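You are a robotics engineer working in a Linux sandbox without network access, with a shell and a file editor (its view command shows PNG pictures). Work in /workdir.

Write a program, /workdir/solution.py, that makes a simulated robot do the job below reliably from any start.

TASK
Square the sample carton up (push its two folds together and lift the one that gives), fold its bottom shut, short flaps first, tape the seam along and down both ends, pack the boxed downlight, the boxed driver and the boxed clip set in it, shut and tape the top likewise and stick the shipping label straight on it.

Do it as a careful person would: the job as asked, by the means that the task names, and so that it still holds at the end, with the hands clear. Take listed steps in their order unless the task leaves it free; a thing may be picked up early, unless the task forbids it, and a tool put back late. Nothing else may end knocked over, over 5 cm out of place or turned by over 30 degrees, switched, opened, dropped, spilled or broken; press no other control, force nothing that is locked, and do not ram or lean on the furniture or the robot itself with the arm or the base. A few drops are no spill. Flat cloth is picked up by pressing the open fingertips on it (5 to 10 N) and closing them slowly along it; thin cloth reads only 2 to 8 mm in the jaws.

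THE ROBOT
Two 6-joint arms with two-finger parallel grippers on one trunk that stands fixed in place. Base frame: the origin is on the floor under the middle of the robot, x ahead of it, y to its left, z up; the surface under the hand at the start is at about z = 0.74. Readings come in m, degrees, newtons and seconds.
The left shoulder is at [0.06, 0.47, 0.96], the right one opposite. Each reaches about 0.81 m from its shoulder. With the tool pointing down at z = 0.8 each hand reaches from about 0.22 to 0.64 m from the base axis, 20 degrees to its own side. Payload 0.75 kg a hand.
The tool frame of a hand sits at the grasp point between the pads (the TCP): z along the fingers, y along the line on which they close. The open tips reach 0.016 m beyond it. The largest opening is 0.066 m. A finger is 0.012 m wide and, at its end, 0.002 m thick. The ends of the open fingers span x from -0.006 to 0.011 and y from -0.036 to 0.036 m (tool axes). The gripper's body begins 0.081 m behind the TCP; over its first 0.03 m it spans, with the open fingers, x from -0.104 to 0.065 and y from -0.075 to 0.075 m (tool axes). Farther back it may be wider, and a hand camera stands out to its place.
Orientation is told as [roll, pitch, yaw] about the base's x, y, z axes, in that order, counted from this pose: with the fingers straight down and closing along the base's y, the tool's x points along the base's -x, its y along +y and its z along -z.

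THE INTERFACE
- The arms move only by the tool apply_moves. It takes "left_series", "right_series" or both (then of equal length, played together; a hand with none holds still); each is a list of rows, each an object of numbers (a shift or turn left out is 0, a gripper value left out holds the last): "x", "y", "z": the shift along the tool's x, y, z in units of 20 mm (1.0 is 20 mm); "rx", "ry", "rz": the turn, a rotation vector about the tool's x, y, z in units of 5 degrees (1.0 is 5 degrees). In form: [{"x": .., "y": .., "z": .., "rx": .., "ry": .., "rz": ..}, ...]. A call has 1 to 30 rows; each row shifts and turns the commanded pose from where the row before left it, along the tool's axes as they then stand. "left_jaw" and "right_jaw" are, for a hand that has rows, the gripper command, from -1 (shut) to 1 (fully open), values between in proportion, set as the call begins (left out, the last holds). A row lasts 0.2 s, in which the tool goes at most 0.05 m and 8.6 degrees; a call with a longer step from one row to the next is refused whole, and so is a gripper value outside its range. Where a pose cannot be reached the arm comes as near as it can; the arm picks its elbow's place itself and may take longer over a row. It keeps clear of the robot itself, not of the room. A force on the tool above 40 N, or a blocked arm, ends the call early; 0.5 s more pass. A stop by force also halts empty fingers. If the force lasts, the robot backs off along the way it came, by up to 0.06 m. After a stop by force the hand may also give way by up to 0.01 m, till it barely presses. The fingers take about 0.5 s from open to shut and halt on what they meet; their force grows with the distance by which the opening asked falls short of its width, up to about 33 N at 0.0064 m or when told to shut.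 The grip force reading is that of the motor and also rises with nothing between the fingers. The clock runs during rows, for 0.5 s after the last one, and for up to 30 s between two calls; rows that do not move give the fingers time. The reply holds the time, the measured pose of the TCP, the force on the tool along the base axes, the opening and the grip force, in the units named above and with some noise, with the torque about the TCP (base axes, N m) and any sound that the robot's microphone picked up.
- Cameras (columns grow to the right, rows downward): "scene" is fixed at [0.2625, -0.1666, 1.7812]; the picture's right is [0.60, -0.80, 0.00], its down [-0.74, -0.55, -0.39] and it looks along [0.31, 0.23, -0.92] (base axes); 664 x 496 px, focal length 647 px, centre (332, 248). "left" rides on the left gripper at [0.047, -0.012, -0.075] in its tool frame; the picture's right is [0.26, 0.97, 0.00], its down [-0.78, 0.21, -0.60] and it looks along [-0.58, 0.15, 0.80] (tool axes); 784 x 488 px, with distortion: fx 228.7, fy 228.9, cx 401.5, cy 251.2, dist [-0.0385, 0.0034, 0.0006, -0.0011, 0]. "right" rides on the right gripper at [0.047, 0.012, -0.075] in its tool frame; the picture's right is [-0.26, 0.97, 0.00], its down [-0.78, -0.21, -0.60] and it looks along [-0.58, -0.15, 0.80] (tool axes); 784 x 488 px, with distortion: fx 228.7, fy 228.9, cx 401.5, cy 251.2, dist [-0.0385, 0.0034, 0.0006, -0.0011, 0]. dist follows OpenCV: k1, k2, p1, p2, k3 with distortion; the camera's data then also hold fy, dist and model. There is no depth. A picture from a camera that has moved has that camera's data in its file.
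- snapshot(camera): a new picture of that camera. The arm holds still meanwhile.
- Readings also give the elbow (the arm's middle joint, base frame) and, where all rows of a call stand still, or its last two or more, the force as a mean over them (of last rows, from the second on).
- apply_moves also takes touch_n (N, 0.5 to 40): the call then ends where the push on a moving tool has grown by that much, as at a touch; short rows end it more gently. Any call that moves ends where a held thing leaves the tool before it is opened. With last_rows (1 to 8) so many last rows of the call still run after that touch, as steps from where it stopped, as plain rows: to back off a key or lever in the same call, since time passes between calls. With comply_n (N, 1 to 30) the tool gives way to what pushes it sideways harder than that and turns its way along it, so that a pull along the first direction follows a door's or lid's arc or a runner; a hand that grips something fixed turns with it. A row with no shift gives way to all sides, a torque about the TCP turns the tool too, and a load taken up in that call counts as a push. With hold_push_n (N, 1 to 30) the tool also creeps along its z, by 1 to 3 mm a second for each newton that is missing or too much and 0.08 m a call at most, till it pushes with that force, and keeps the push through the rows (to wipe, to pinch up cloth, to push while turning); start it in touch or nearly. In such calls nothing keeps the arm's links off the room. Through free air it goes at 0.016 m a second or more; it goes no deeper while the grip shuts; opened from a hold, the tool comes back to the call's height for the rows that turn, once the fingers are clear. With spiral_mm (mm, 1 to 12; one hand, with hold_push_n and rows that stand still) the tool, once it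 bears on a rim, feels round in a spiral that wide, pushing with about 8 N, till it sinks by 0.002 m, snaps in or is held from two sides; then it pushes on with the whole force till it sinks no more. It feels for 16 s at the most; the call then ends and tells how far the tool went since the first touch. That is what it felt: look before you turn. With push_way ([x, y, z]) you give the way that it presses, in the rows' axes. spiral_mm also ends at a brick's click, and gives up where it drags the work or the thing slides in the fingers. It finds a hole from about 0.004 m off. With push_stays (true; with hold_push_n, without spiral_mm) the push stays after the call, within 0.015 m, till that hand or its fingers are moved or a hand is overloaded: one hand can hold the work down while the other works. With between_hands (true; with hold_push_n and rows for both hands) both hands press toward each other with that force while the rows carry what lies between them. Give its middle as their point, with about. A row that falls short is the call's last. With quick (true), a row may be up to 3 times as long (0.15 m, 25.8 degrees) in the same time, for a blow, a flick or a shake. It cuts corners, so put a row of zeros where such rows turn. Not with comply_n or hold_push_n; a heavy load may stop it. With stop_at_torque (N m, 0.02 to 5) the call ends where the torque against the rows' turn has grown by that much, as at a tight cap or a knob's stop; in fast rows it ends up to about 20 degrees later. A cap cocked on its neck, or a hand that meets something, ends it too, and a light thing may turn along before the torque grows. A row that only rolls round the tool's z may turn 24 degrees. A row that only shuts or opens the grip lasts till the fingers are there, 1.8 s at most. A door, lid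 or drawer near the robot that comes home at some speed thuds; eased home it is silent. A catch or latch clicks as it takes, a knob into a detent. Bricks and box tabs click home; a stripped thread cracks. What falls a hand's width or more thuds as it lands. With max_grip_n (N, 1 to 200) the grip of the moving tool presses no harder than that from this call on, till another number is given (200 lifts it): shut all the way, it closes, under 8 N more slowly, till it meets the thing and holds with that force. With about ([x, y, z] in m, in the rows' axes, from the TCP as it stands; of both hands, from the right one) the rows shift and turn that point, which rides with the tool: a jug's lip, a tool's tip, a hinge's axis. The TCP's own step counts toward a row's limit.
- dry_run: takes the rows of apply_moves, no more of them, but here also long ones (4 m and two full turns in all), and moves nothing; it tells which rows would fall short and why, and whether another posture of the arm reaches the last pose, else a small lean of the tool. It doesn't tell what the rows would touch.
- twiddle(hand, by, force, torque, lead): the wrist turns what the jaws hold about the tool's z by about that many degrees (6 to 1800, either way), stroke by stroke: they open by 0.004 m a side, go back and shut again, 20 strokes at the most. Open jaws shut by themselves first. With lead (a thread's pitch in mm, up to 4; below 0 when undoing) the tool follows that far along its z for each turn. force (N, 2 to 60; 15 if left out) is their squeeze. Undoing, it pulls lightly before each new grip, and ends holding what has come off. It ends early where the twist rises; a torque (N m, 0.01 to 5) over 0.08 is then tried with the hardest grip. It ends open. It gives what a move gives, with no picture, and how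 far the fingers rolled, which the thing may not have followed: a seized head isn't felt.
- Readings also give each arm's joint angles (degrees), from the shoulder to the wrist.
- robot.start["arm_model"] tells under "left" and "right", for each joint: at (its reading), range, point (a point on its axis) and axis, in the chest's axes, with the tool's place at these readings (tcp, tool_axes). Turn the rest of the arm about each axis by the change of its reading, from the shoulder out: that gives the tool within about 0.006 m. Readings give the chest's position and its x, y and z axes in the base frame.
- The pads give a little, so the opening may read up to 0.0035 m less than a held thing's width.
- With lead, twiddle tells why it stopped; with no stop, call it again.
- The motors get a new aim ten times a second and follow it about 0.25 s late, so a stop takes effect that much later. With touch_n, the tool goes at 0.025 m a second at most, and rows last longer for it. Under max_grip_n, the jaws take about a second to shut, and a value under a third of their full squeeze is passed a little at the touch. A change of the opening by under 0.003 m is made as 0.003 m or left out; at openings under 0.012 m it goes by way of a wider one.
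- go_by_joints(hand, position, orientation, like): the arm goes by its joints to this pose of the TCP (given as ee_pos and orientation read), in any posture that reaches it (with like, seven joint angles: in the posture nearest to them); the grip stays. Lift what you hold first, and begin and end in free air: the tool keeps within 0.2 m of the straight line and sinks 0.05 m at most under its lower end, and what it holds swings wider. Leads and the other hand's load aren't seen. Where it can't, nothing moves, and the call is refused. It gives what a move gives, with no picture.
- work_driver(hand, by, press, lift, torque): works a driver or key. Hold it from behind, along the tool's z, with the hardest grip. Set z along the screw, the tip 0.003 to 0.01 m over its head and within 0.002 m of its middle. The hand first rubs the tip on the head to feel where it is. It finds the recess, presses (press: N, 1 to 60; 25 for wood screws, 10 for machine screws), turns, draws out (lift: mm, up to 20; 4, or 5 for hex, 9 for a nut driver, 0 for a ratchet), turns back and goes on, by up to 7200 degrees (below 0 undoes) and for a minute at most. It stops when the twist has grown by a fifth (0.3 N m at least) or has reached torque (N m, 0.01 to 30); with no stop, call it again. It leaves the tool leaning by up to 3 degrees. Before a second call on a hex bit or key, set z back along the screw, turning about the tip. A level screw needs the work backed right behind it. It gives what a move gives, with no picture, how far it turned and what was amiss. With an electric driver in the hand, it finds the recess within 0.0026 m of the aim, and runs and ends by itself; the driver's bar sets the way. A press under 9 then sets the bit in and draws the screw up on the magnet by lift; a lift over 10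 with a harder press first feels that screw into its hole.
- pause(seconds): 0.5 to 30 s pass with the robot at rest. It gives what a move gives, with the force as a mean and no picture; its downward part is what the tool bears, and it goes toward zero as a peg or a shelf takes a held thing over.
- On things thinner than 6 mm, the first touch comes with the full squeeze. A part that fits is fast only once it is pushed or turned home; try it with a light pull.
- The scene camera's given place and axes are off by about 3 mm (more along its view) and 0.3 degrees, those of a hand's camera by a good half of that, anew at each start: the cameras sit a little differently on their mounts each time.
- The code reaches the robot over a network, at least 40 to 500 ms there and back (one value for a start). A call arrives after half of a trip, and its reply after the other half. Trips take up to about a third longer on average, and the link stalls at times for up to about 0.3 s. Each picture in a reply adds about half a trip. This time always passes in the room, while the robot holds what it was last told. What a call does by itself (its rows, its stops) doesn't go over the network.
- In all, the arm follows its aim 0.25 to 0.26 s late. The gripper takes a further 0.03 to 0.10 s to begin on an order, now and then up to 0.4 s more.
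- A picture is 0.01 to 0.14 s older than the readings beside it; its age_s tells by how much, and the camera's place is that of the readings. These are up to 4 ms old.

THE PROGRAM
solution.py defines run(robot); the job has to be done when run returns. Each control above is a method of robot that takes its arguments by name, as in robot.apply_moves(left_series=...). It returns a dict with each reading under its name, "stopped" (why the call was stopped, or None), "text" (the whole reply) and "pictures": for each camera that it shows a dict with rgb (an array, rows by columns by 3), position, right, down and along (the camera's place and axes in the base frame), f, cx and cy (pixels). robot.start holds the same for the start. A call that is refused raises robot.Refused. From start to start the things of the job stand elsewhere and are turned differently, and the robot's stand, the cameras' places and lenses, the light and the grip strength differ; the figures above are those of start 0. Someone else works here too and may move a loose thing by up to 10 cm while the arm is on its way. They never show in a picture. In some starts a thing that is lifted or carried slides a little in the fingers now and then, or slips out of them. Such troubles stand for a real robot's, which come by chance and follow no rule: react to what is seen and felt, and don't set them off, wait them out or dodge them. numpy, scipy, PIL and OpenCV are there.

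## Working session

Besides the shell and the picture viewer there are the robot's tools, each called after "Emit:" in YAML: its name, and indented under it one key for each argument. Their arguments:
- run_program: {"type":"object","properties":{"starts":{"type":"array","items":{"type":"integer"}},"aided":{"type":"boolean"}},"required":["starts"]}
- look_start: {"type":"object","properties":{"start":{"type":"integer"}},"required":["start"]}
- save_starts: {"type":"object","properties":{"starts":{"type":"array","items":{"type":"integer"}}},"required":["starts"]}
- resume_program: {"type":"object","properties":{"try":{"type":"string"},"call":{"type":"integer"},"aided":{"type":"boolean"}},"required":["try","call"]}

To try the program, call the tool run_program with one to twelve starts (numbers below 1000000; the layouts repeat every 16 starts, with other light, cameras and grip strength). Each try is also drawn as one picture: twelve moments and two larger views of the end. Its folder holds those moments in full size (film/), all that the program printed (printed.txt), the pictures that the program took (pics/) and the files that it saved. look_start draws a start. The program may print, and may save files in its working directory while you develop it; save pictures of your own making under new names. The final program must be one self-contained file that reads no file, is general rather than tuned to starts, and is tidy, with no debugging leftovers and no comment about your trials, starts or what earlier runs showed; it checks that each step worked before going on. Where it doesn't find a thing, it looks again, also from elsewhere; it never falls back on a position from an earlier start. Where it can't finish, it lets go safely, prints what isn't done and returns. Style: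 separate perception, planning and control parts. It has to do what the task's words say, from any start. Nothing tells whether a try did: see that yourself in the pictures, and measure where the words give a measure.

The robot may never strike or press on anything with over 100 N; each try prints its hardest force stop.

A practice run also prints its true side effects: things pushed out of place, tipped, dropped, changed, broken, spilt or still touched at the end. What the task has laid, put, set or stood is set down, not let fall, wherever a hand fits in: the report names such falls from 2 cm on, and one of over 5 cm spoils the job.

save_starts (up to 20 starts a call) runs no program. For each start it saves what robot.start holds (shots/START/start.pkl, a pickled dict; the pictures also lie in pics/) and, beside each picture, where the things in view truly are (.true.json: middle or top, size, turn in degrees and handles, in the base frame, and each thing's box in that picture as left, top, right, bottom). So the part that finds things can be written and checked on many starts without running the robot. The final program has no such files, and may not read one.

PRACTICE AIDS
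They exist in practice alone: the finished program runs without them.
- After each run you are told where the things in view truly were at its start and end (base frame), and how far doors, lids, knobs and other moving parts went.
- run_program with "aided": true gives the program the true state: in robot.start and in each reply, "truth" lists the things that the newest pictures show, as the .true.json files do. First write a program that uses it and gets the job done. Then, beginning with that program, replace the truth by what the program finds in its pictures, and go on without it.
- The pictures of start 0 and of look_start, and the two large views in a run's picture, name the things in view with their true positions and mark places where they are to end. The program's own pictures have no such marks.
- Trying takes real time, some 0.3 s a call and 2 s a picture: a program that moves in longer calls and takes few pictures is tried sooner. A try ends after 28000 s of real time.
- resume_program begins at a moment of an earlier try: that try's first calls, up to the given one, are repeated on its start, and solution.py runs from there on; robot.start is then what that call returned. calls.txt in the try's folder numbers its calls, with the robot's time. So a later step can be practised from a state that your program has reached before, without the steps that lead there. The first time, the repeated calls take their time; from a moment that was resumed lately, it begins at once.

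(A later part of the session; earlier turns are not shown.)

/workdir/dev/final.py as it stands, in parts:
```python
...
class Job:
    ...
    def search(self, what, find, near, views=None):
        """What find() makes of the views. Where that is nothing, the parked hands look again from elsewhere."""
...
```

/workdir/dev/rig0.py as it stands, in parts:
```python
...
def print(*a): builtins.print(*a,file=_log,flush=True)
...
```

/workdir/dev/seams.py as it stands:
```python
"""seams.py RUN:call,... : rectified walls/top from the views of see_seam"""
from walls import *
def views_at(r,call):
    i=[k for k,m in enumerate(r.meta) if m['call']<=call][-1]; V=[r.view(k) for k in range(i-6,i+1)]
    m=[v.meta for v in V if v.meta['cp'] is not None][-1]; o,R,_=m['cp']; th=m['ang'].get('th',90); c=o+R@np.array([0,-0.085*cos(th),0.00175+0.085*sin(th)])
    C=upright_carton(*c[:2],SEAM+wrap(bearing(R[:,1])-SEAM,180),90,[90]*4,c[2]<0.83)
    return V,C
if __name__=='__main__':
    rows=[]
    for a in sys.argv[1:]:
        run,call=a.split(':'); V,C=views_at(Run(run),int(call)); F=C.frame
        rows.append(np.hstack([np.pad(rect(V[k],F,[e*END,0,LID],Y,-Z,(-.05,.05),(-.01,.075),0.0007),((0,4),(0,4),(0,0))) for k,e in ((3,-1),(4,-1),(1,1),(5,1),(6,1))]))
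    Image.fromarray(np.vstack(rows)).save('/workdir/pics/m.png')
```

```bash
cd /workdir; dev/tl.sh "102_start*" | cut -c1-260
```

```text
## 102_start11 
  F298 (3 -35) .87@16 op26.3 saw 7 -32 (-6 -39) | .67>.88@19 (-7 -54) | .71>1.10@21 (-7 -15) T(-1 8) T(-3 9) 
  N358 (-8 -32) .68@13 op26.3 saw 10 -45 (5 -43) | .32>.68@16 (6 -53) | .47>.85@19 (4 -13) 
  => [38 44 42] 44 [93 88 82] 
  495/990 TROUBLE Trouble the driver has been moved pack:2971 put_in:2993 pick_box:2519 
  F717 (1 -32) .95@17 op26.3 saw 3 -28 (-10 -33) | .75>.93@18 (-12 -53) | .86@18 (-14 -16) T(-4 8) T(-1 9) 
  N776 (-8 -32) .71@17 op27.4 saw 6 -45 (-1 -40) | .44>.83@19 (2 -49) | .60>.89@21 (2 -11) 
  => [38 41 38] 42 [72 68 60]
## 102_start32 
  F298 (3 -36) .88@17 op26.2 saw -12 -36 (-9 -38) 
  F316 (0 -39) .87@12 op25.9 saw -3 -39 (-3 -41) | .67>.91@15 (-4 -54) | .81>.96@17 (-4 -20) T(3 10) T(4 8) 
  N372 (-4 -36) .71@11 op25.2 saw 24 -49 (22 -45) 
  N391 (-4 -32) .77@2 op25.7 saw 7 -35 (-4 -32) | .64>.72@3 (-5 -48) | .62>.88@4 (-7 -13) 
  => [44 45 43] 48 [86 81 76] 
  537/1178 TROUBLE Trouble the driver is not in the hand pack:2971 put_in:2993 pick_box:2529 
  F751 (3 -34) .91@16 op25.7 saw -12 -35 (-13 -35) 
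  F771 (0 -35) .94@14 op26.6 saw -1 -40 (-6 -40) | .80>.88@15 (-5 -52) | .82>.99@16 (-2 -11) T(2 10) T(2 9) 
  N828 (-9 -27) .77@14 op26.6 saw 16 -45 (17 -37) 
  N849 (-4 -26) .73@3 op27.4 saw 5 -30 (-4 -23) | .40>.90@6 (-5 -46) | .49>-0.12@8 (-5 10) OFF 
  => [45 41 45] 45 [70 63 59]
## 102_start34 
  F375 (5 -37) .89@15 op25.7 saw -5 -40 (-2 -44) | .70>.98@17 (-2 -54) | .70>.89@19 (-5 -12) T(0 9) T(-8 8) 
  N432 (-17 -39) .70@14 op25.7 saw -2 -40 (-8 -43) | .47>.70@17 (-9 -56) | .57>.82@18 (-7 -23) 
  => [46 45 42] 46 [0 0 81] T(-4 8) T(-6 9) 
  N560 (-10 -36) .70@14 op25.5 saw 33 -43 (29 -43) 
  N580 (-7 -37) .73@2 op25.9 saw 5 -33 (-6 -34) | .50>.86@4 (-8 -54) | .73@4 (-9 -19) 
  => [44 46 46] 45 [93 87 81] 
  F916 (2 -35) .95@15 op26.0 saw -6 -44 (-4 -45) | .77>.93@18 (-5 -49) | .69>1.00@20 (-7 -10) T(1 8) T(0 9) 
  N975 (-7 -32) .71@14 op26.3 saw 3 -47 (-3 -44) | .45>.69@16 (0 -55) | .63>.80@18 (4 -22) 
  => [39 44 52] 48 [72 67 60]
## 102_start35 
  F298 (6 -39) .88@10 op23.9 saw 4 -42 (4 -43) | .69>.96@12 (3 -47) | .75>.96@14 (3 -11) T(-2 9) T(-7 9) 
  N357 (-16 -34) .88@8 op23.4 saw 12 -46 (2 -44) | .56>.75@10 (1 -50) | .55>.89@11 (0 -13) 
  => [52 47 46] 47 [90 86 80] 
  464/991 TROUBLE Trouble a move was stopped: stopped in row 5 (left hand): the held thing left the tool; the commanded pose is now the measured one pac 
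  F724 (2 -35) .87@8 op23.4 saw -0 -41 (1 -38) | .58>.89@11 (-1 -44) | .83>.87@12 (-5 -6) T(-2 9) T(-4 9) 
  N781 (-6 -33) .74@10 op23.9 saw 5 -34 (-5 -30) | .41>.84@13 (-4 -50) | .61>.88@14 (-4 -11) 
  => [44 44 48] 47 [70 65 56]
## 102_start36 
  F368 (2 -36) 1.02@10 op23.6 saw -6 -33 (-4 -35) | .78>.92@12 (-4 -55) | .66>.95@14 (-6 -14) T(-1 9) T(-6 9) 
  N425 (-11 -34) .77@9 op24.0 saw 15 -45 (6 -43) | .44>.79@11 (6 -52) | .70@11 (4 -17) 
  => [48 51 48] 48 [0 0 83] T(-6 9) T(-4 8) 
  N550 (-9 -32) .76@12 op24.8 saw 33 -41 (33 -39) 
  N569 (-4 -34) .74@3 op25.6 saw 5 -34 (-3 -33) | .47>.87@5 (-8 -48) | .81@5 (-7 -17) 
  => [48 49 46] 46 [92 90 85] 
  F913 (1 -35) .87@8 op21.2 saw 2 -38 (2 -37) | .69>1.00@12 (-1 -50) | .73>.92@14 (-3 -6) T(-1 8) T(-2 8) 
  N969 (-5 -32) .78@9 op22.0 saw 14 -41 (15 -38) | .33>.83@12 (13 -49) | .72@12 (13 -14) 
  => [36 40 46] 44 [69 66 60]
## 102_start37 
  F303 (5 -38) .86@18 op26.8 saw -5 -37 (-11 -39) | .75>.99@20 (-10 -51) | .74>.95@22 (-8 -14) T(2 8) T(-11 9) 
  N363 (-20 -33) .70@15 op26.6 saw -2 -47 (-9 -46) | .44>.80@17 (-10 -52) | .58>.76@19 (-11 -21) 
  => [38 38 46] 47 [0 0 0] T(-8 9) T(-10 9) 
  N489 (-16 -36) .76@16 op27.4 saw 10 -52 (-4 -52) | .57>.69@18 (-5 -54) | .63>.88@19 (-4 -24) 
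  => [42 40 48] 47 [0 84 81] T(-5 8) T(-9 9) 
  N618 (-17 -33) .74@15 op27.6 saw -6 -50 (-12 -48) | .38>.89@18 (-15 -53) | .61>.91@19 (-17 -17) 
  => [39 39 44] 48 [0 85 82] 
  F972 (1 -34) .89@18 op26.6 saw -5 -42 (-5 -40) | .48>.93@21 (-7 -45) | .72>1.04@23 (-5 -6) T(-1 9) T(1 9) 
  N1031 (-11 -32) .71@14 op26.9 saw 1 -50 (-4 -47) | .43>.72@16 (-2 -57) | .70@16 (2 -24) 
  => [43 42 47] 47 [6 67 63] T(-6 8) T(-9 8) 
  N1157 (-10 -37) .72@16 op28.1 saw 4 -53 (-5 -51) | .47>.89@18 (-10 -52) | .70@18 (-8 -19) 
  => [48 41 46] 47 [78 72 61]
## 102_start39 
  F342 (8 -37) .86@10 op23.2 saw -10 -36 (-5 -37) 
  F359 (6 -37) .98@5 op23.2 saw -1 -40 (3 -41) | .81>.90@7 (1 -47) | .74>.97@8 (-1 -10) T(4 10) T(1 10) 
  N415 (-4 -40) .82@8 op24.0 saw 16 -47 (23 -50) 
  N433 (0 -37) .93@2 op24.0 saw 6 -33 (1 -36) | .86@2 (-1 -54) | .79@2 (-2 -20) 
  => [46 44 45] 43 [89 86 81] 
  F770 (7 -37) .92@5 op21.2 saw 0 -33 (4 -34) | .83>.91@6 (0 -49) | .76>.87@8 (3 -14) T(2 8) T(3 9) 
  N823 (-4 -36) .76@9 op22.8 saw 8 -44 (19 -45) | .39>.82@12 (20 -53) | .69@12 (21 -19) 
  => [45 45 50] 49 [72 69 59]
## 102_start40 
  F306 (6 -38) .89@17 op25.9 saw -8 -36 (-4 -40) | .70>.90@19 (-4 -52) | .72>.88@20 (-5 -14) T(0 9) T(-6 8) 
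  N366 (-5 -35) .72@14 op26.2 saw 7 -46 (12 -47) | .52>.70@16 (11 -57) | .50>.80@18 (8 -23) 
  396/889 TROUBLE Trouble a move was stopped: stopped in row 13 (right hand): the held thing left the tool; the commanded pose is now the measured one r 
  441/1017 TROUBLE Trouble the tape gun is not to be seen return_gun:2836 bring_gun:2787 see_gun:2385 search:2349 
  482/1164 TROUBLE Trouble the tape gun is not to be seen return_gun:2836 bring_gun:2787 see_gun:2385 search:2349 
  => [46 47 44] 47 [0 81 77] 
  528/1300 TROUBLE Trouble the tape gun is not to be seen take_gun:2812 see_gun:2385 search:2349 
  550/1389 TROUBLE Trouble the tape gun is not to be seen take_gun:2812 see_gun:2385 search:2349 
  572/1479 TROUBLE Trouble the tape gun is not to be seen take_gun:2812 see_gun:2385 search:2349 
  572/1479 TROUBLE Trouble the tape gun is not to be seen seal:2758 tape_seam:2946 persist:2272 take_gun:2812 see_gun:2385 
  => [46 48 45] 46 [0 81 78] 
  626/1626 TROUBLE Trouble the tape gun is not to be seen take_gun:2812 see_gun:2385 search:2349 
  648/1715 TROUBLE Trouble the tape gun is not to be seen take_gun:2812 see_gun:2385 search:2349 
  670/1805 TROUBLE Trouble the tape gun is not to be seen take_gun:2812 see_gun:2385 search:2349 
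  670/1805 TROUBLE Trouble the tape gun is not to be seen seal:2758 tape_seam:2946 persist:2272 take_gun:2812 see_gun:2385 
  => [47 48 46] 47 [0 84 77] 
  724/1951 TROUBLE Trouble the tape gun is not to be seen take_gun:2812 see_gun:2385 search:2349 
  746/2041 TROUBLE Trouble the tape gun is not to be seen take_gun:2812 see_gun:2385 search:2349 
  768/2130 TROUBLE Trouble the tape gun is not to be seen take_gun:2812 see_gun:2385 search:2349 
  768/2130 TROUBLE Trouble the tape gun is not to be seen seal:2758 tape_seam:2946 persist:2272 take_gun:2812 see_gun:2385
## 102_start41 
  F325 (7 -36) .95@10 op24.4 saw -5 -37 (2 -38) | .85>.91@12 (0 -52) | .78>.98@13 (1 -14) T(1 8) T(-2 9) 
  N384 (-7 -33) .71@10 op25.2 saw 6 -45 (9 -43) | .49>.70@12 (9 -53) | .67>.79@13 (9 -15) 
  => [47 47 43] 48 [94 85 82] 
  F722 (4 -34) .94@11 op24.4 saw -5 -36 (-1 -36) | .72>.94@13 (-4 -49) | .85>1.03@14 (-6 -11) T(-1 10) T(-1 9) 
  N781 (-4 -32) .75@12 op25.5 saw 2 -44 (-1 -40) | .47>.78@14 (2 -50) | .61>.83@16 (5 -16) 
  => [42 45 50] 52 [73 67 59]
## 102_start45 
  130/187 TROUBLE Trouble the clip set is not in the hand make_room:2456 <genexpr>:2456 set_aside:2475 transfer:2509 pick_box:2529 
  F383 (4 -36) .87@13 op25.2 saw -2 -38 (1 -39) | .78>.94@14 (-2 -49) | .89@14 (0 -13) T(-2 9) T(-5 9) 
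  N441 (-6 -33) .80@15 op26.1 saw -2 -39 (0 -39) | .39>.79@18 (0 -51) | .56>.81@20 (1 -12) 
  => [48 48 44] 44 [88 83 77] 
  F793 (3 -36) .89@13 op24.9 saw 9 -34 (-2 -38) | .64>.94@16 (-2 -51) | .95@16 (-6 -15) T(-2 9) T(-2 9) 
  N850 (-8 -31) .76@14 op26.1 saw 6 -44 (0 -40) | .48>.82@17 (1 -51) | .66>.76@18 (3 -14) 
  => [47 40 45] 44 [72 67 57]
## 102_start46 
  99/163 TROUBLE Trouble the downlight is not to be seen learn_arms:2439 search:2349 
  202/332 TROUBLE Trouble the downlight is not to be seen learn_arms:2439 search:2349 
  322/546 TROUBLE Trouble the downlight is not to be seen learn_arms:2439 search:2349
## 102_start47 
  F330 (5 -38) .95@8 op23.0 saw -4 -34 (-2 -36) | .67>1.01@10 (-4 -48) | .88@10 (-1 -13) T(1 9) T(-6 8) 
  N386 (-9 -34) .69@4 op22.3 saw 8 -41 (5 -41) | .44>.74@6 (5 -52) | .72@6 (7 -18) 
  => [44 46 43] 49 [94 90 86] 
  534/1175 TROUBLE Trouble a move was stopped: stopped in row 4 (left hand): the held thing left the tool; the commanded pose is now the measured one pa 
  F751 (2 -36) .94@3 op22.0 saw 5 -34 (4 -36) | .75>.98@5 (0 -49) | .73>.95@6 (-6 -11) T(0 9) T(3 9) 
  N802 (-1 -31) .69@4 op23.0 saw 15 -48 (3 -39) | .45>.72@7 (7 -51) | .59>.71@8 (15 -14) 
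  => [42 42 48] 47 [64 58 56]
```

```bash
cd /workdir && dev/tl.sh "099_start*" | grep -E "##|  N|=>" | cut -c1-150; grep -n "^def bare_parts" -B42 -A30 dev/src/30_perception.py
```

```text
## 099_start1 
  N378 (1 -40) .72@14 op25.8 saw 10 -47 (16 -49) | .55>.71@16 (17 -60) | .64>.77@17 (15 -21) 
  => [38 43 42] 48 [88 87 81] 
  N815 (3 -39) .80@21 op26.9 saw 29 -37 (27 -41) 
  N836 (1 -39) .83@2 op26.0 saw 4 -33 (-1 -36) | .61>.81@3 (-1 -57) | .89@3 (0 -24) 
  => [43 39 48] -1 [0 69 60] T(1 9) T(-1 9) 
  N957 (-16 -32) .71@18 op27.3 saw 16 -40 (23 -42) 
  N977 (3 -38) .79@2 op27.3 saw 2 -32 (4 -34) | .62>.85@3 (0 -50) | .84@3 (0 -16) 
  => [40 41 45] 49 [70 66 58]
## 099_start14 
  N392 (-8 -33) .70@19 op27.8 saw -5 -44 (-4 -41) | .54>.95@21 (-2 -53) | .61>1.04@22 (-3 -14) 
  => [45 48 44] 46 [90 84 81] 
  N839 (-4 -32) .72@14 op27.0 saw 19 -43 (25 -40) 
  N860 (-2 -32) .87@2 op27.1 saw 1 -36 (-1 -32) | .80@2 (-2 -50) | .85@2 (-1 -19) 
  => [40 40 44] 44 [76 70 58]
## 099_start15 
  N378 (2 -36) .72@18 op26.2 saw 18 -40 (17 -36) 
  N400 (0 -32) .82@2 op25.6 saw 2 -35 (0 -31) | .60>.71@3 (-1 -48) | .71@3 (-2 -14) 
  => [42 46 44] 46 [91 88 83] 
  N814 (1 -33) .70@11 op23.7 saw 10 -38 (12 -33) | .37>.71@13 (21 -50) | .53>.73@15 (24 -15) 
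  => [42 43 49] 44 [3 0 42] T(5 8) T(1 9) 
  N938 (-7 -31) .73@15 op25.9 saw 34 -41 (37 -36) 
  N959 (0 -29) .74@2 op26.2 saw 2 -34 (1 -28) | .64>.75@3 (-2 -47) | .76@3 (-2 -15) 
  => [42 42 47] 44 [61 55 53]
## 099_start17 
  N376 (-9 -35) .72@10 op24.8 saw -2 -45 (-3 -46) | .34>.76@13 (-4 -56) | .46>.84@15 (-4 -18) 
  => [39 46 44] 48 [90 86 86] 
## 099_start21 
  N366 (-3 -37) .72@3 op22.4 saw 1 -45 (3 -45) | .55>.81@5 (5 -51) | .62>.86@6 (2 -21) 
  => [37 42 47] 51 [93 92 88] 
  N761 (-6 -34) .71@7 op23.0 saw 14 -47 (-4 -40) 
  N779 (-3 -33) .70@4 op23.8 saw 17 -39 (-4 -31) 
  N793 (-11 -40) .80@2 op23.8 saw -4 -32 (-13 -36) | .53>.85@3 (-14 -49) | .72@3 (-12 -18) 
  => [40 36 46] 54 [82 75 63]
## 099_start34 
  N590 (-10 -31) .68@9 op25.0 saw -11 -49 (-6 -47) 
  N609 (-4 -30) .74@2 op25.7 saw 1 -36 (-3 -33) | .56>.73@3 (-5 -55) | .61>.86@5 (-2 -17) 
  => [46 46 44] 48 [90 86 85] 
  N1008 (-9 -28) .76@17 op27.2 saw -7 -41 (-5 -36) | .48>.87@19 (-4 -50) | .69@19 (-1 -15) 
  => [41 44 52] 50 [74 67 59]
## 099_start35 
  N370 (-16 -32) .71@11 op24.2 saw -2 -41 (9 -39) | .36>.84@14 (6 -51) | .67>.86@15 (6 -15) 
  => [49 47 46] 49 [90 85 81] 
  N819 (-5 -33) .71@5 op22.9 saw 2 -46 (-2 -41) | .49>.68@8 (1 -50) | .56>.76@10 (2 -13) 
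  => [42 46 51] 47 [72 65 59]
## 099_start38 
  N445 (-9 -36) .70@8 op23.7 saw -3 -42 (6 -43) | .45>.79@11 (8 -54) | .50>.91@13 (14 -16) 
  => [42 45 45] 48 [94 91 87] 
  N846 (-5 -34) .70@9 op24.0 saw 1 -44 (-2 -40) | .49>.82@11 (-2 -50) | .55>.84@13 (-2 -15) 
  => [46 45 49] 49 [57 49 49]
## 099_start4 
  N411 (-4 -33) .72@5 op21.1 saw -3 -36 (6 -35) | .50>.79@7 (5 -50) | .61>.75@9 (8 -14) 
  => [46 49 47] 48 [91 90 83] 
  N829 (-10 -33) .90@3 op20.5 saw -24 -34 (-9 -36) 
  N844 (9 -36) .71@2 op20.6 saw 5 -34 (10 -33) | .49>.85@4 (7 -50) | .79@4 (14 -18) 
  => [38 42 49] 51 [71 68 58]
## 099_start43 
  N346 (-7 -40) .77@9 op23.2 saw 10 -35 (5 -34) | .50>.68@11 (5 -51) | .60>.81@14 (4 -14) 
  => [41 44 39] 49 [88 86 81] 
  N745 (-11 -33) .70@3 op22.0 saw -5 -37 (-4 -36) | .43>.77@6 (-4 -52) | .73@6 (1 -20) 
  => [39 42 49] 46 [68 63 58]
## 099_start44 
  N403 (1 -38) .76@4 op21.5 saw -10 -36 (5 -39) | .48>.72@7 (10 -55) | .66>.81@9 (11 -19) 
  => [45 44 44] 46 [84 74 75] 
  N803 (-1 -38) .69@7 op23.1 saw 1 -31 (3 -36) | .36>.78@10 (3 -58) | .45>.84@13 (3 -23) 
  => [45 45 50] 45 [66 59 56] 
## 099_start7 
  N397 (4 -33) .73@6 op20.8 saw 1 -34 (11 -27) | .42>.81@13 (40 -43) | -0.06@13 (42 7) OFF 
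  N547 (1 -35) .74@7 op22.6 saw -10 -39 (7 -39) | .47>.92@9 (8 -55) | .53>1.03@11 (25 -17) 
  N727 (-3 -37) .75@6 op23.1 saw -6 -45 (0 -39) | .51>.69@8 (3 -52) | .55>.87@9 (4 -13) 
  => [44 41 41] 0 [85 75 73] T(10 9) T(18 3) 
  => [44 42 44] -1 [89 80 74] T(5 9) T(5 9) 
  => [44 42 41] 47 [87 78 74] 
  N1312 (-3 -32) .79@6 op21.5 saw 1 -39 (11 -34) | .46>.81@8 (12 -48) | .60>.86@10 (17 -13) 
  => [51 48 51] 49 [71 66 55] 
551-                                  guess.frame.origin[2], numbers[2] + np.arange(-32, 33, 4), numbers, 0.13)
552-        fit = max((fit_outline(views, [CARD], lambda values: [make(*values).solids()], np.r_[place, numbers[3:]], spread,
553-                               (14, 8, 5, 4), screen, 0.0025) for place in places), key=lambda fit: fit.merit)
554-        return fit, make(*fit.numbers)
555-
556-    DEV.gains = []  #dev
557-    for searching in (False, True):
558-        found = [fitted(guess, searching) for guess in guesses]
559-        best = max(fit.merit for fit, _ in found)
560-        (fit, carton), *rivals = [option for option in found if option[0].merit >= best - 0.3 * abs(best)]
561-        for other_fit, other in rivals:
562-            if looks_likelier(views, other.solids(), carton.solids()):
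563-                fit, carton = other_fit, other
564-        if fit.share > 0.8:
565-            break
566-    DEV.fits = "%d/%d doubt %.1f %s %s" % (fit.matched, fit.expected, fit.doubt[:2].max() * 1000, [int(f[0].merit) for f in found], DEV.gains)  #dev
567-    return carton if fit.share > 0.6 and fit.matched >= 40 and fit.doubt[:2].max() < 0.0015 else None
568-
569-
570-def shown_at(view, image, points, screen):
571-    """What an image made from the view holds at these points; masked where the view does not show them."""
572-    eye, at = view.frame.origin, view.project(points).T[::-1]
573-    shown = view.sees(points) & (screen.hits(eye, points - eye) > 1) & (map_coordinates(view.clear, at, order=0) > 0)
574-    return np.ma.array(map_coordinates(image, at, order=1), mask=~shown)
575-
576-
577-def seen_inside(views, carton, name):
578-    """How much of a box is to be seen in the open carton, as a share of its top."""
579-    length, width, height = BOX_SIZES[name]
580-    grid = itertools.product(np.arange(-LENGTH / 2, LENGTH / 2, CELL), np.arange(-WIDTH / 2, WIDTH / 2, CELL))
581-    points = carton.frame.at([(x, y, height - SHORT_HINGE) for x, y in grid])
582-    shares = [shown_at(view, view.layer(BOX_COLOURS[name])[0], points, carton.solids()) for view in views]
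583-    return max((share.filled(0) > 0.6).sum() for share in shares) * CELL ** 2 / (length * width)
584-
585-
586-def seam_spots(part):
587-    """Points along the middle of a part of the seam, in the carton's frame."""
588-    if part == TOP:
589-        return np.array([[x, 0.0, LID + 0.001] for x in np.arange(-0.11, 0.111, 0.01)])
590-    return np.array([[part * (END + 0.001), 0.0, LID - down] for down in (0.012, 0.031, 0.05)])
591-
592-
593:def bare_parts(views, carton, screen):
594-    """The parts of the seam with a spot that is seen to be hardly more orange than the card beside it."""
595-    def orange(view, spots, aside):
596-        across = [carton.frame.at(spots + y * Y) for y in np.r_[aside, np.negative(aside)]]
597-        return np.ma.median(np.ma.stack([shown_at(view, view.chroma.sum(2), points, screen) for points in across]), 0)
598-
599-    def contrasts(spots):
600-        seen = [orange(view, spots, (0.006, 0.012)) - orange(view, spots, (0.04, 0.05)) for view in views]
601-        return np.ma.median(np.ma.stack(seen), 0)
602-
603-    DEV.log("   seam", *[(contrasts(seam_spots(part)) * 100).filled(-99).astype(int) for part in SEAM_PARTS])  #dev
604-    return [part for part in SEAM_PARTS if (contrasts(seam_spots(part)) < 0.18).filled(False).any()]
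605-
606-
607-HELD_GUN_COLOURS = [GLOSSY_RED, HUB, HUB, TAPE]
608-
609-
610-def held_gun_parts(frame):
611-    return [part.placed(frame) for part in (GUN_HANDLE, *GUN_HUBS, GUN_TAPE)]
612-
613-
614-def fit_held_gun(close, afar, ideal, hang):
615-    """Roughly how the gun hangs in the jaws, from the hand's view and the scene's, and from how it last hung.
616-
617-    The jaws let it turn about the grip and slide, even to the handle's end. The hub's rim gives another first guess.
618-    """
619-    def rim_misses(numbers):
620-        gun = ideal @ hanging(numbers)
621-        eye, ways = gun.local(close.frame.origin), close.rays(rim) @ gun.axes
622-        spots = eye + ways * (math.copysign(TAPE_HALF, eye[2]) - eye[2]) / ways[:, 2:]
623-        return np.r_[(np.hypot(*(spots[:, :2] - ROLL).T) - HUB_RADIUS) / 0.001, (numbers - hang) / spread]
```

```bash
cd /workdir && for s in 34 36 37 40; do grep -E " seam |again" runs/102_start$s/log.txt | cut -c1-30 | tr '\n' ';'; echo; done; cat dev/walls.py | head -30; sed -n '/G end rips/,/ seam /p' runs/102_start34/log.txt | head -40 | cut -c1-200
```

```text
497/1143    seam [46 45 42] [5;498/1146 === MARK before again;637/1432    seam [44 46 46] [5;1039/2326    seam [39 44 52] [;
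487/1146    seam [48 51 48] [5;488/1150 === MARK before again;628/1433    seam [48 49 46] [5;1033/2345    seam [36 40 46] [;
429/859    seam [38 38 46] [55;430/862 === MARK before again ;554/1058    seam [42 40 48] [5;555/1061 === MARK before again;684/1263    seam [39 39 44] [5;685/1266 === MARK before again;1095/2019    seam [43 42 47] [;1096/2022 === MARK before agai;1222/2219    seam [48 41 46] [;
502/1227    seam [46 47 44] [5;503/1230 === MARK before again;599/1551    seam [46 48 45] [5;697/1877    seam [47 48 46] [5;
from off import *
def rect(v,F,o,u,w,su,sw,px=0.0005):
    U,W=np.meshgrid(np.arange(*su,px),np.arange(*sw,px)); P=F.at(np.array(o)+U[...,None]*np.array(u)+W[...,None]*np.array(w)).reshape(-1,3)
    at=v.project(P).astype('f4').reshape(*U.shape,2); im=cv2.remap(v.rgb.astype('u1'),at,None,cv2.INTER_CUBIC)
    for k in np.arange(0,sw[1],0.01): im[int((k-sw[0])/px),:12]=255
    return im
if __name__=='__main__':
    ims=[]
    for run in sys.argv[1:]:
        r=Run(run); F=r.job.carton.frame; n=len(r.meta)
        for i,e in ((n-3,-1),(n-2,1)): ims.append(rect(r.view(i),F,[e*END,0,LID],Y,-Z,(-.06,.06),(-.01,.09)))
        ims.append(rect(r.view(n-1),F,[0,0,LID],X,Y,(-.14,.14),(-.05,.05)))
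    Image.fromarray(np.vstack([np.hstack(ims[k:k+3]) for k in range(0,len(ims),3)])).save('/workdir/pics/m.png')
420/998 G end rips 7 true [115  -8   8] est [117   0  11] aim [122   0  13] turn [-0.1  0.6  0. ] F [-1  4  2] tw -0.02 op 21.8 box [385 -50 876] 151 q [ 68   1 108  36 -14 -47]
426/1007    in hand [15.1 -1.2  1.9 -1.1  9.5 -1.1] 130 265
426/1007       tracked [15.3 -1.1  1.1 -1.7  9.4 -1.   0.5 -4.6 -0.6  0.1  2.1 -0.6] 155 294
432/1020 G ready true [148 -17 -39] est [147  -3 -37] aim [146  -2 -36] turn [-0.5  2.8 -0.2] F [ 3 -2 -6] tw 0.36 op 21.8 box [385 -49 876] 151 q [  96   23  101   61  -48 -105]
433/1022       pry 2.0 borne 0.33 op 23.0
434/1024       pry 5.1 borne 0.47 op 23.8
435/1026       pry 7.4 borne 0.43 op 24.2
436/1028       pry 9.9 borne 0.47 op 24.9
437/1029       pry 12.1 borne 0.58 op 25.2
438/1031       pry 13.7 borne 0.64 op 25.5
439/1032       pry 14.9 borne 0.70 op 25.7
439/1032 G z -36 pry 14 rips 0 true [147 -17 -38] est [103  -3   3] aim [103  -2   4] turn [ -0.5   2.7 -14.3] F [ 4  1 -3] tw 1.06 op 25.7 box [385 -49 876] 151 q [  95   23  103   57  -50 -115]
442/1034    pressed [ 18.5   0.9   2.3   3.6   7.6 -15.9] 105 239
442/1034       tracked [ 18.2  -1.1   1.9  -1.2   8.5 -15.6   1.9  -5.6   0.3   0.1   2.4  -0.7] 118 243
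442/1034 G seen -2 -40 true [134  -8 -43] est [103  -3   3] aim [103  -2   4] turn [ -0.1   0.3 -14.6] F [ 3  0 -2] tw 1.06 op 25.7 box [386 -49 876] 151 q [  95   23  103   57  -50 -115]
443/1040       pry 14.9 borne 0.47 op 25.9
444/1042       pry 17.2 borne 0.70 op 26.1
446/1044 G run -53 p17 rips 0 true [134  -9 -56] est [103  -3  -7] aim [99 -2 -7] turn [ -0.2   1.  -15.5] F [ 4 -1 -2] tw 1.07 op 26.1 box [386 -49 876] 151 q [  95   25  103   55  -52 -115]
447/1048 HEARD snap, rip
447/1048       pry 17.2 borne 0.57 op 26.6
448/1049       pry 18.8 borne 0.82 op 26.9
450/1051 G run -12 p18 rips 1 true [135  -7 -23] est [100  -1  34] aim [97 -2 39] turn [ -0.2   0.8 -17.9] F [ 4  1 -5] tw 1.19 op 26.9 box [386 -49 876] 151 q [  95   21  102   59  -49 -123]
452/1056 HEARD snap
459/1069    in hand [20.3  0.4  3.4  6.   3.  -4.2] 155 242
459/1069       tracked [19.8 -1.2  2.6  2.2  4.1 -4.2  1.7 -1.8  0.1  0.5  1.3 -0.4] 152 244
460/1069 G back true [-64 169  51] est [-63 173  51] aim [-66 174  53] turn [-0.1  0.6 -0. ] F [ 2  3 -6] tw 0.15 op 21.7 box [386 -49 876] 151 q [ 31 -28 125 -91 -24  65]
460/1069    lay 7.467002629322224
464/1076    in hand [19.6 -0.5  2.4  2.2  3.4 -4.4] 112 190
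464/1076       tracked [19.8 -1.1  2.7  0.6  3.4 -4.3  1.6 -0.7  0.7  0.5  1.2 -0.1] 116 190
465/1076 G back true [-365  344  -29] est [-367  347  -29] aim [-370  349  -30] turn [-0.2  0.9  0.1] F [ 5  0 -5] tw 0.41 op 21.8 box [386 -49 876] 151 q [ -30    5  117 -103  -92    3]
465/1076    lay 7.467305895892878
478/1106 T est [ 400. -455.  769.] 8 red tape gun [ 396 -457  769] yaw 8.0 tilt 0
481/1106 C seen 239/256 doubt 0.2 [230, 198, 172, 147, 232] [(-1832, 2109), (-1959, 1994), (0, 0)] est [389 -48 876] yaw 151.0 th 92 up [90 90 90 90] | true [386 -49 876] yaw 151.1 top [   0    0 -100
497/1143    seam [46 45 42] [55 47 46 46 48 50 51 50 51 51 53 54 55 54 51 53 52 52 50 50 51 52 51] [ 0  0 81]
550/1255 G end rips 7 true [112  -6   9] est [115   0  10] aim [121   0  11] turn [-0.   0.2  0.2] F [-2  4  4] tw -0.16 op 21.8 box [385 -52 876] 151 q [ 70   4 113  26 -31 -37]
556/1265    in hand [ 1.1  1.1 -1.1 -5.8 -4.3 -1.9] 104 267
556/1265       tracked [ 0.4 -0.   0.6 -6.7 -2.3 -0.7 -0.1 -3.3  1.   0.8  2.  -0.1] 110 250
560/1284 G ready true [143 -10 -36] est [145  -1 -37] aim [145  -2 -36] turn [-0.3  1.4  0.5] F [ 0  0 -4] tw 0.27 op 21.8 box [385 -52 876] 151 q [ 91  24 109  36 -56 -85]
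561/1287       pry 2.0 borne 0.35 op 22.6
562/1289       pry 5.0 borne 0.40 op 23.1
```

```bash
cd /workdir && ./py dev/seams.py 102_start34:497,102_start36:487,102_start37:429,102_start37:554,102_start37:684,102_start40:502,102_start41:`grep " seam " runs/102_start41/log.txt | head -1 | cut -d/ -f1` 2>&1 | tail -3
```

```text
    run,call=a.split(':'); V,C=views_at(Run(run),int(call)); F=C.frame
    ^^^^^^^^
ValueError: too many values to unpack (expected 2)
```

View /workdir/pics/m.png

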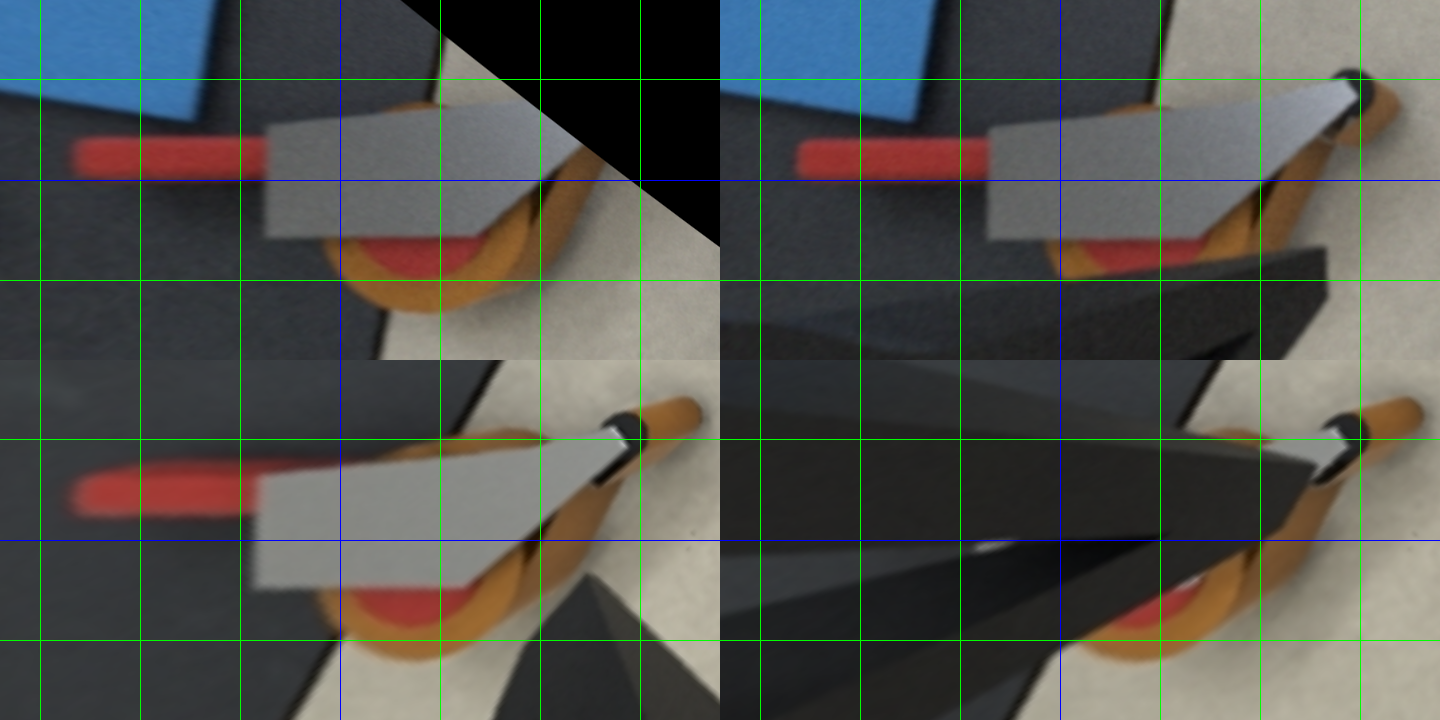

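```bash
cd /workdir && ./py dev/seams.py 102_start34:497 102_start36:487 102_start37:429 102_start37:554 102_start37:684 102_start40:502 102_start41:`grep " seam " runs/102_start41/log.txt | head -1 | cut -d/ -f1` 2>&1 | tail -3; ls -la pics/m.png
```

```text
-rw-r--r-- 1 agent agent 541737 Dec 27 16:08 pics/m.png
```

View /workdir/pics/m.png

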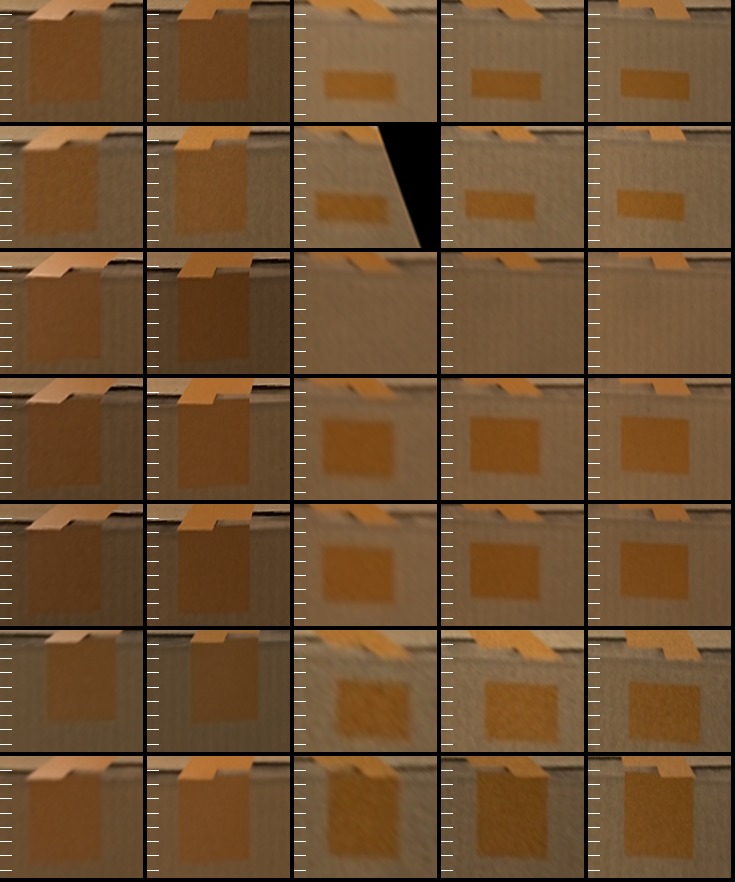

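```bash
cd /workdir && cat > /tmp/h.py <<'E'
import re,glob,numpy as np
np.set_printoptions(suppress=True,precision=1,linewidth=200)
R={'F':[],'N':[]}
for d in sorted(glob.glob('runs/102_*')+glob.glob('runs/099_*')):
    cur=None; pr=[]
    for l in open(d+'/log.txt'):
        l=re.sub(r' +',' ',l).replace('[ ','[').replace(' ]',']')
        m=re.search(r' pry (\S+) borne (\S+) op (\S+)',l)
        if m: pr.append([float(v) for v in m.groups()])
        m=re.search(r' G (.*?) true \[(.*?)\]',l)
        if not m: continue
        tag=m[1].split(); p=[int(v) for v in m[2].split()]
        if tag[0]=='ready': cur=dict(e='F' if p[0]<0 else 'N',d=d[5:],runs=[],ready=p); pr=[]
        elif tag[0]=='z': cur['pry0']=pr[-1][0]; pr=[]
        elif tag[0]=='seen': cur['seen']=int(tag[2]); cur['true0']=p[2]
        elif tag[0]=='run':
            cur['runs'].append((int(tag[1]),p[2],pr[0][1],pr[-1][1],pr[-1][0])); pr=[]
            if len(cur['runs'])==2: R[cur['e']].append(cur)
for e,L in R.items():
    for name,S in (('first',[c for c in L if c['pry0']>4.5]),('wedged',[c for c in L if c['pry0']<=4.5])):
        A=np.array([[c['true0'],c['true0']-c['seen']]+[r[1]-r[0]-(c['true0']+36) for r in c['runs']]+[r[1]-r[0]-(c['seen']+36) for r in c['runs']]+[r[1] for r in c['runs']]+[100*r[2] for r in c['runs']] for c in S if c['runs'][1][1]<0])
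        print(e,name,len(A),'true0, true-seen, lowoff, topoff (vs true0), lowoff, topoff (vs seen), low, top, borne on arrival'); print(' mean',A.mean(0)); print(' sd  ',A.std(0)); print(' min ',A.min(0)); print(' max ',A.max(0))
E
python3 /tmp/h.py; sed -n '/G ready/,/G run.*/p' runs/102_start37/log.txt | sed -n '14,30p' | cut -c1-200
```

```text
F first 38 true0, true-seen, lowoff, topoff (vs true0), lowoff, topoff (vs seen), low, top, borne on arrival
 mean [-37.4  -1.8   4.5  -2.9   2.7  -4.8 -50.1 -12.6  70.1  79. ]
 sd   [3.5 3.2 2.2 2.2 4.3 4.3 3.6 3.6 8.5 8.3]
 min  [-45. -14.   0. -10. -14. -21. -58. -20.  48.  66.]
 max  [-31.   4.  11.   1.  10.   2. -43.  -6.  85.  96.]
F wedged 9 true0, true-seen, lowoff, topoff (vs true0), lowoff, topoff (vs seen), low, top, borne on arrival
 mean [-36.1  -0.6   5.7  -1.3   5.1  -1.9 -47.9  -9.9  73.8  84.7]
 sd   [3.4 1.9 1.7 2.1 2.  1.7 2.  1.7 9.3 8.4]
 min  [-42.  -4.   3.  -5.   2.  -4. -51. -12.  61.  73.]
 max  [-33.   2.   8.   2.   8.   2. -45.  -6.  94.  97.]
N first 36 true0, true-seen, lowoff, topoff (vs true0), lowoff, topoff (vs seen), low, top, borne on arrival
 mean [-41.3   1.9   4.1  -1.    6.    0.9 -52.5 -16.6  45.1  59.9]
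 sd   [5.  2.9 2.5 2.5 3.2 3.4 2.8 3.8 6.4 7.1]
 min  [-52.  -5.   0.  -6.  -1.  -7. -60. -24.  32.  45.]
 max  [-30.   9.  12.   4.  14.   6. -48. -11.  57.  72.]
N wedged 15 true0, true-seen, lowoff, topoff (vs true0), lowoff, topoff (vs seen), low, top, borne on arrival
 mean [-34.7   0.7   5.4  -2.5   6.1  -1.9 -51.  -17.9  58.3  74.6]
 sd   [ 4.   2.8  2.9  2.5  2.9  2.7  2.9  2.7 11.8  8.2]
 min  [-45.  -4.  -1.  -7.   0.  -8. -57. -24.  43.  61.]
 max  [-28.   6.  12.   2.  10.   3. -47. -13.  86.  89.]
315/680       tracked [ 3.3  0.7 -3.  -3.   7.1 16.7 -0.6 -1.  -1.7  0.5  0.5 -0.2] 124 259
315/680 G seen -5 -37 true [-135  -11  -39] est [-89   5   5] aim [-86   5   5] turn [-0.9  5.  18.8] F [-1  2 -5] tw -0.82 op 26.8 box [396   8 876] 152 q [ 23  30  80 -69 -38 100]
316/685 HEARD rip
316/685       pry 18.7 borne 0.75 op 26.8
317/686       pry 20.4 borne 0.99 op 27.1
319/688 G run -52 p20 rips 2 true [-133  -10  -51] est [-87   7  -5] aim [-82   5  -7] turn [-0.9  5.  19.3] F [-2  3 -3] tw -0.98 op 27.2 box [396   8 876] 152 q [ 23  31  82 -66 -39  98]
363/759 G ready true [142 -20 -33] est [146  -2 -36] aim [146  -2 -36] turn [-0.6  3.2  0.9] F [ 1 -3 -4] tw 0.27 op 21.8 box [394   4 876] 152 q [  92   29   90   63  -44 -107]
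364/761       pry 2.0 borne 0.40 op 23.8
365/763       pry 4.7 borne 0.36 op 24.2
366/764       pry 7.6 borne 0.52 op 24.6
367/766       pry 9.6 borne 0.63 op 25.1
368/767       pry 10.9 borne 0.61 op 25.6
369/768       pry 12.4 borne 0.63 op 25.9
370/769       pry 13.6 borne 0.62 op 26.2
371/770       pry 15.0 borne 0.70 op 26.6
371/770 G z -36 pry 14 rips 0 true [142 -19 -33] est [103  -2   1] aim [103  -2   4] turn [ -0.6   3.4 -13.2] F [ 2  0 -3] tw 0.97 op 26.6 box [394   4 876] 152 q [  91   29   92   59  -45 -117]
374/772    pressed [ 13.1   1.    3.2   1.7   6.  -18.2] 124 250
```

```bash
cd /workdir && cat > /tmp/h.py <<'E'
import re,glob,numpy as np
for d in sorted(glob.glob('runs/102_*')+glob.glob('runs/099_*')):
    cur=None; out=[]; slip=0
    for l in open(d+'/log.txt'):
        l=re.sub(r' +',' ',l).replace('[ ','[').replace(' ]',']')
        m=re.search(r'(tracked|in hand|pressed) \[(\S+)',l)
        if m: slip=float(m[2])
        m=re.search(r' G (.*?) true \[(.*?)\].* tw (\S+)',l)
        if m:
            tag=m[1].split(); p=[int(v) for v in m[2].split()]; tw=float(m[3])
            if p[0]<0: continue
            if tag[0]=='ready': out.append(' {s%d f%.2f'%(slip,tw))
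            elif tag[0] in('seen','run'): out.append('%.2f@%d'%(tw,p[2]))
        m=re.search(r' seam \[(.*?)\] \[(.*?)\] \[(.*?)\]',l)
        if m: out.append('} '+''.join('#' if int(v)>18 else '.' for v in m[3].split()))
    print(d[5:].replace('_start',':'),*out)
E
python3 /tmp/h.py | cut -c1-330
```

```text
099:1  {s9 f0.36 1.05@-49 1.02@-60 1.11@-21 } ###  {s14 f0.46 1.26@-41  {s15 f0.34 1.18@-36 1.13@-57 1.16@-24 } .##  {s3 f0.38 1.11@-42  {s2 f0.26 1.04@-34 1.13@-50 1.12@-16 } ###
099:14  {s12 f0.37 1.04@-41 1.22@-53 1.37@-14 } ###  {s24 f0.41 1.10@-40  {s26 f0.40 1.24@-32 1.12@-50 1.25@-19 } ###
099:15  {s10 f0.35 1.05@-36  {s14 f0.34 1.14@-31 1.02@-48 1.06@-14 } ###  {s8 f0.34 0.95@-33 0.95@-50 1.02@-15 } ..#  {s2 f0.28 0.99@-36  {s3 f0.32 1.04@-28 1.00@-47 1.06@-15 } ###
099:17  {s5 f0.33 1.07@-46 1.05@-56 1.11@-18 } ###
099:21  {s1 f0.28 0.97@-45 1.04@-51 1.06@-21 } ###  {s3 f0.33 1.01@-40  {s5 f0.44 1.03@-31  {s6 f0.29 1.12@-36 1.02@-49 0.97@-18 } ###
099:34  {s15 f0.29 0.95@-47  {s17 f0.39 1.15@-33 1.06@-55 1.17@-17 } ###  {s8 f0.36 1.06@-36 1.12@-50 1.02@-15 } ###
099:35  {s7 f0.38 1.06@-39 1.16@-51 1.24@-15 } ###  {s6 f0.25 0.92@-41 0.90@-50 1.01@-13 } ###
099:38  {s6 f0.34 1.08@-43 1.08@-54 1.19@-16 } ###  {s5 f0.33 0.99@-40 1.07@-50 1.13@-15 } ###
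099:4  {s5 f0.38 1.10@-35 1.15@-50 1.10@-14 } ###  {s1 f0.26 1.12@-36  {s0 f0.29 1.03@-33 1.10@-50 1.05@-18 } ###
099:43  {s3 f0.32 1.04@-34 1.01@-51 1.05@-14 } ###  {s4 f0.27 0.96@-36 0.99@-52 1.03@-20 } ###
099:44  {s2 f0.31 1.04@-39 1.01@-55 1.10@-19 } ###  {s1 f0.32 0.96@-36 1.06@-58 1.07@-23 } ###
099:7  {s9 f0.34 1.03@-27 1.13@-43 0.30@7  {s2 f0.32 1.08@-39 1.14@-55 1.30@-17  {s4 f0.30 1.01@-39 0.98@-52 1.17@-13 } ### } ### } ###  {s5 f0.31 1.04@-34 1.03@-48 1.12@-13 } ###
102:11  {s8 f0.34 1.01@-43 1.00@-53 1.17@-13 } ###  {s7 f0.36 1.06@-40 1.11@-49 1.21@-11 } ###
102:32  {s14 f0.37 1.05@-45  {s16 f0.33 1.08@-32 1.03@-48 1.14@-13 } ###  {s12 f0.35 1.06@-37  {s15 f0.42 1.07@-23 1.29@-46 0.29@10 } ###
102:34  {s15 f0.36 1.06@-43 1.07@-56 1.19@-23 } ..#  {s0 f0.27 0.97@-43  {s0 f0.31 1.02@-34 1.11@-54 1.06@-19 } ###  {s10 f0.36 0.99@-44 1.03@-55 1.17@-22 } ###
102:35  {s8 f0.32 1.20@-44 1.04@-50 1.17@-13 } ###  {s9 f0.34 1.03@-30 1.15@-50 1.16@-11 } ###
102:36  {s6 f0.29 1.06@-43 1.05@-52 0.98@-17 } ..#  {s0 f0.29 1.00@-39  {s0 f0.31 1.06@-33 1.14@-48 1.12@-17 } ###  {s5 f0.29 1.00@-38 1.08@-49 1.00@-14 } ###
102:37  {s9 f0.27 0.94@-46 1.08@-52 1.05@-21 } ...  {s1 f0.31 1.07@-52 1.04@-54 1.11@-24 } .##  {s2 f0.29 0.95@-48 1.15@-53 1.21@-17 } .##  {s10 f0.31 0.98@-47 0.98@-57 0.94@-24 } .##  {s-1 f0.37 1.04@-51 1.16@-52 1.03@-19 } ###
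102:39  {s6 f0.39 1.14@-50  {s8 f0.24 1.15@-36 1.12@-54 1.02@-20 } ###  {s2 f0.39 1.09@-45 1.19@-53 1.04@-19 } ###
102:40  {s9 f0.38 1.05@-47 1.08@-57 1.20@-23 } .## } .## } .##
102:41  {s6 f0.36 1.07@-43 1.02@-53 1.15@-15 } ###  {s5 f0.35 1.02@-40 1.08@-50 1.15@-16 } ###
102:45  {s3 f0.36 1.13@-39 1.08@-51 1.09@-12 } ###  {s6 f0.36 1.03@-40 1.15@-51 1.09@-14 } ###
102:46
102:47  {s5 f0.35 1.02@-41 1.06@-52 1.01@-18 } ###  {s3 f0.37 1.06@-39 1.07@-51 1.06@-14 } ###
```

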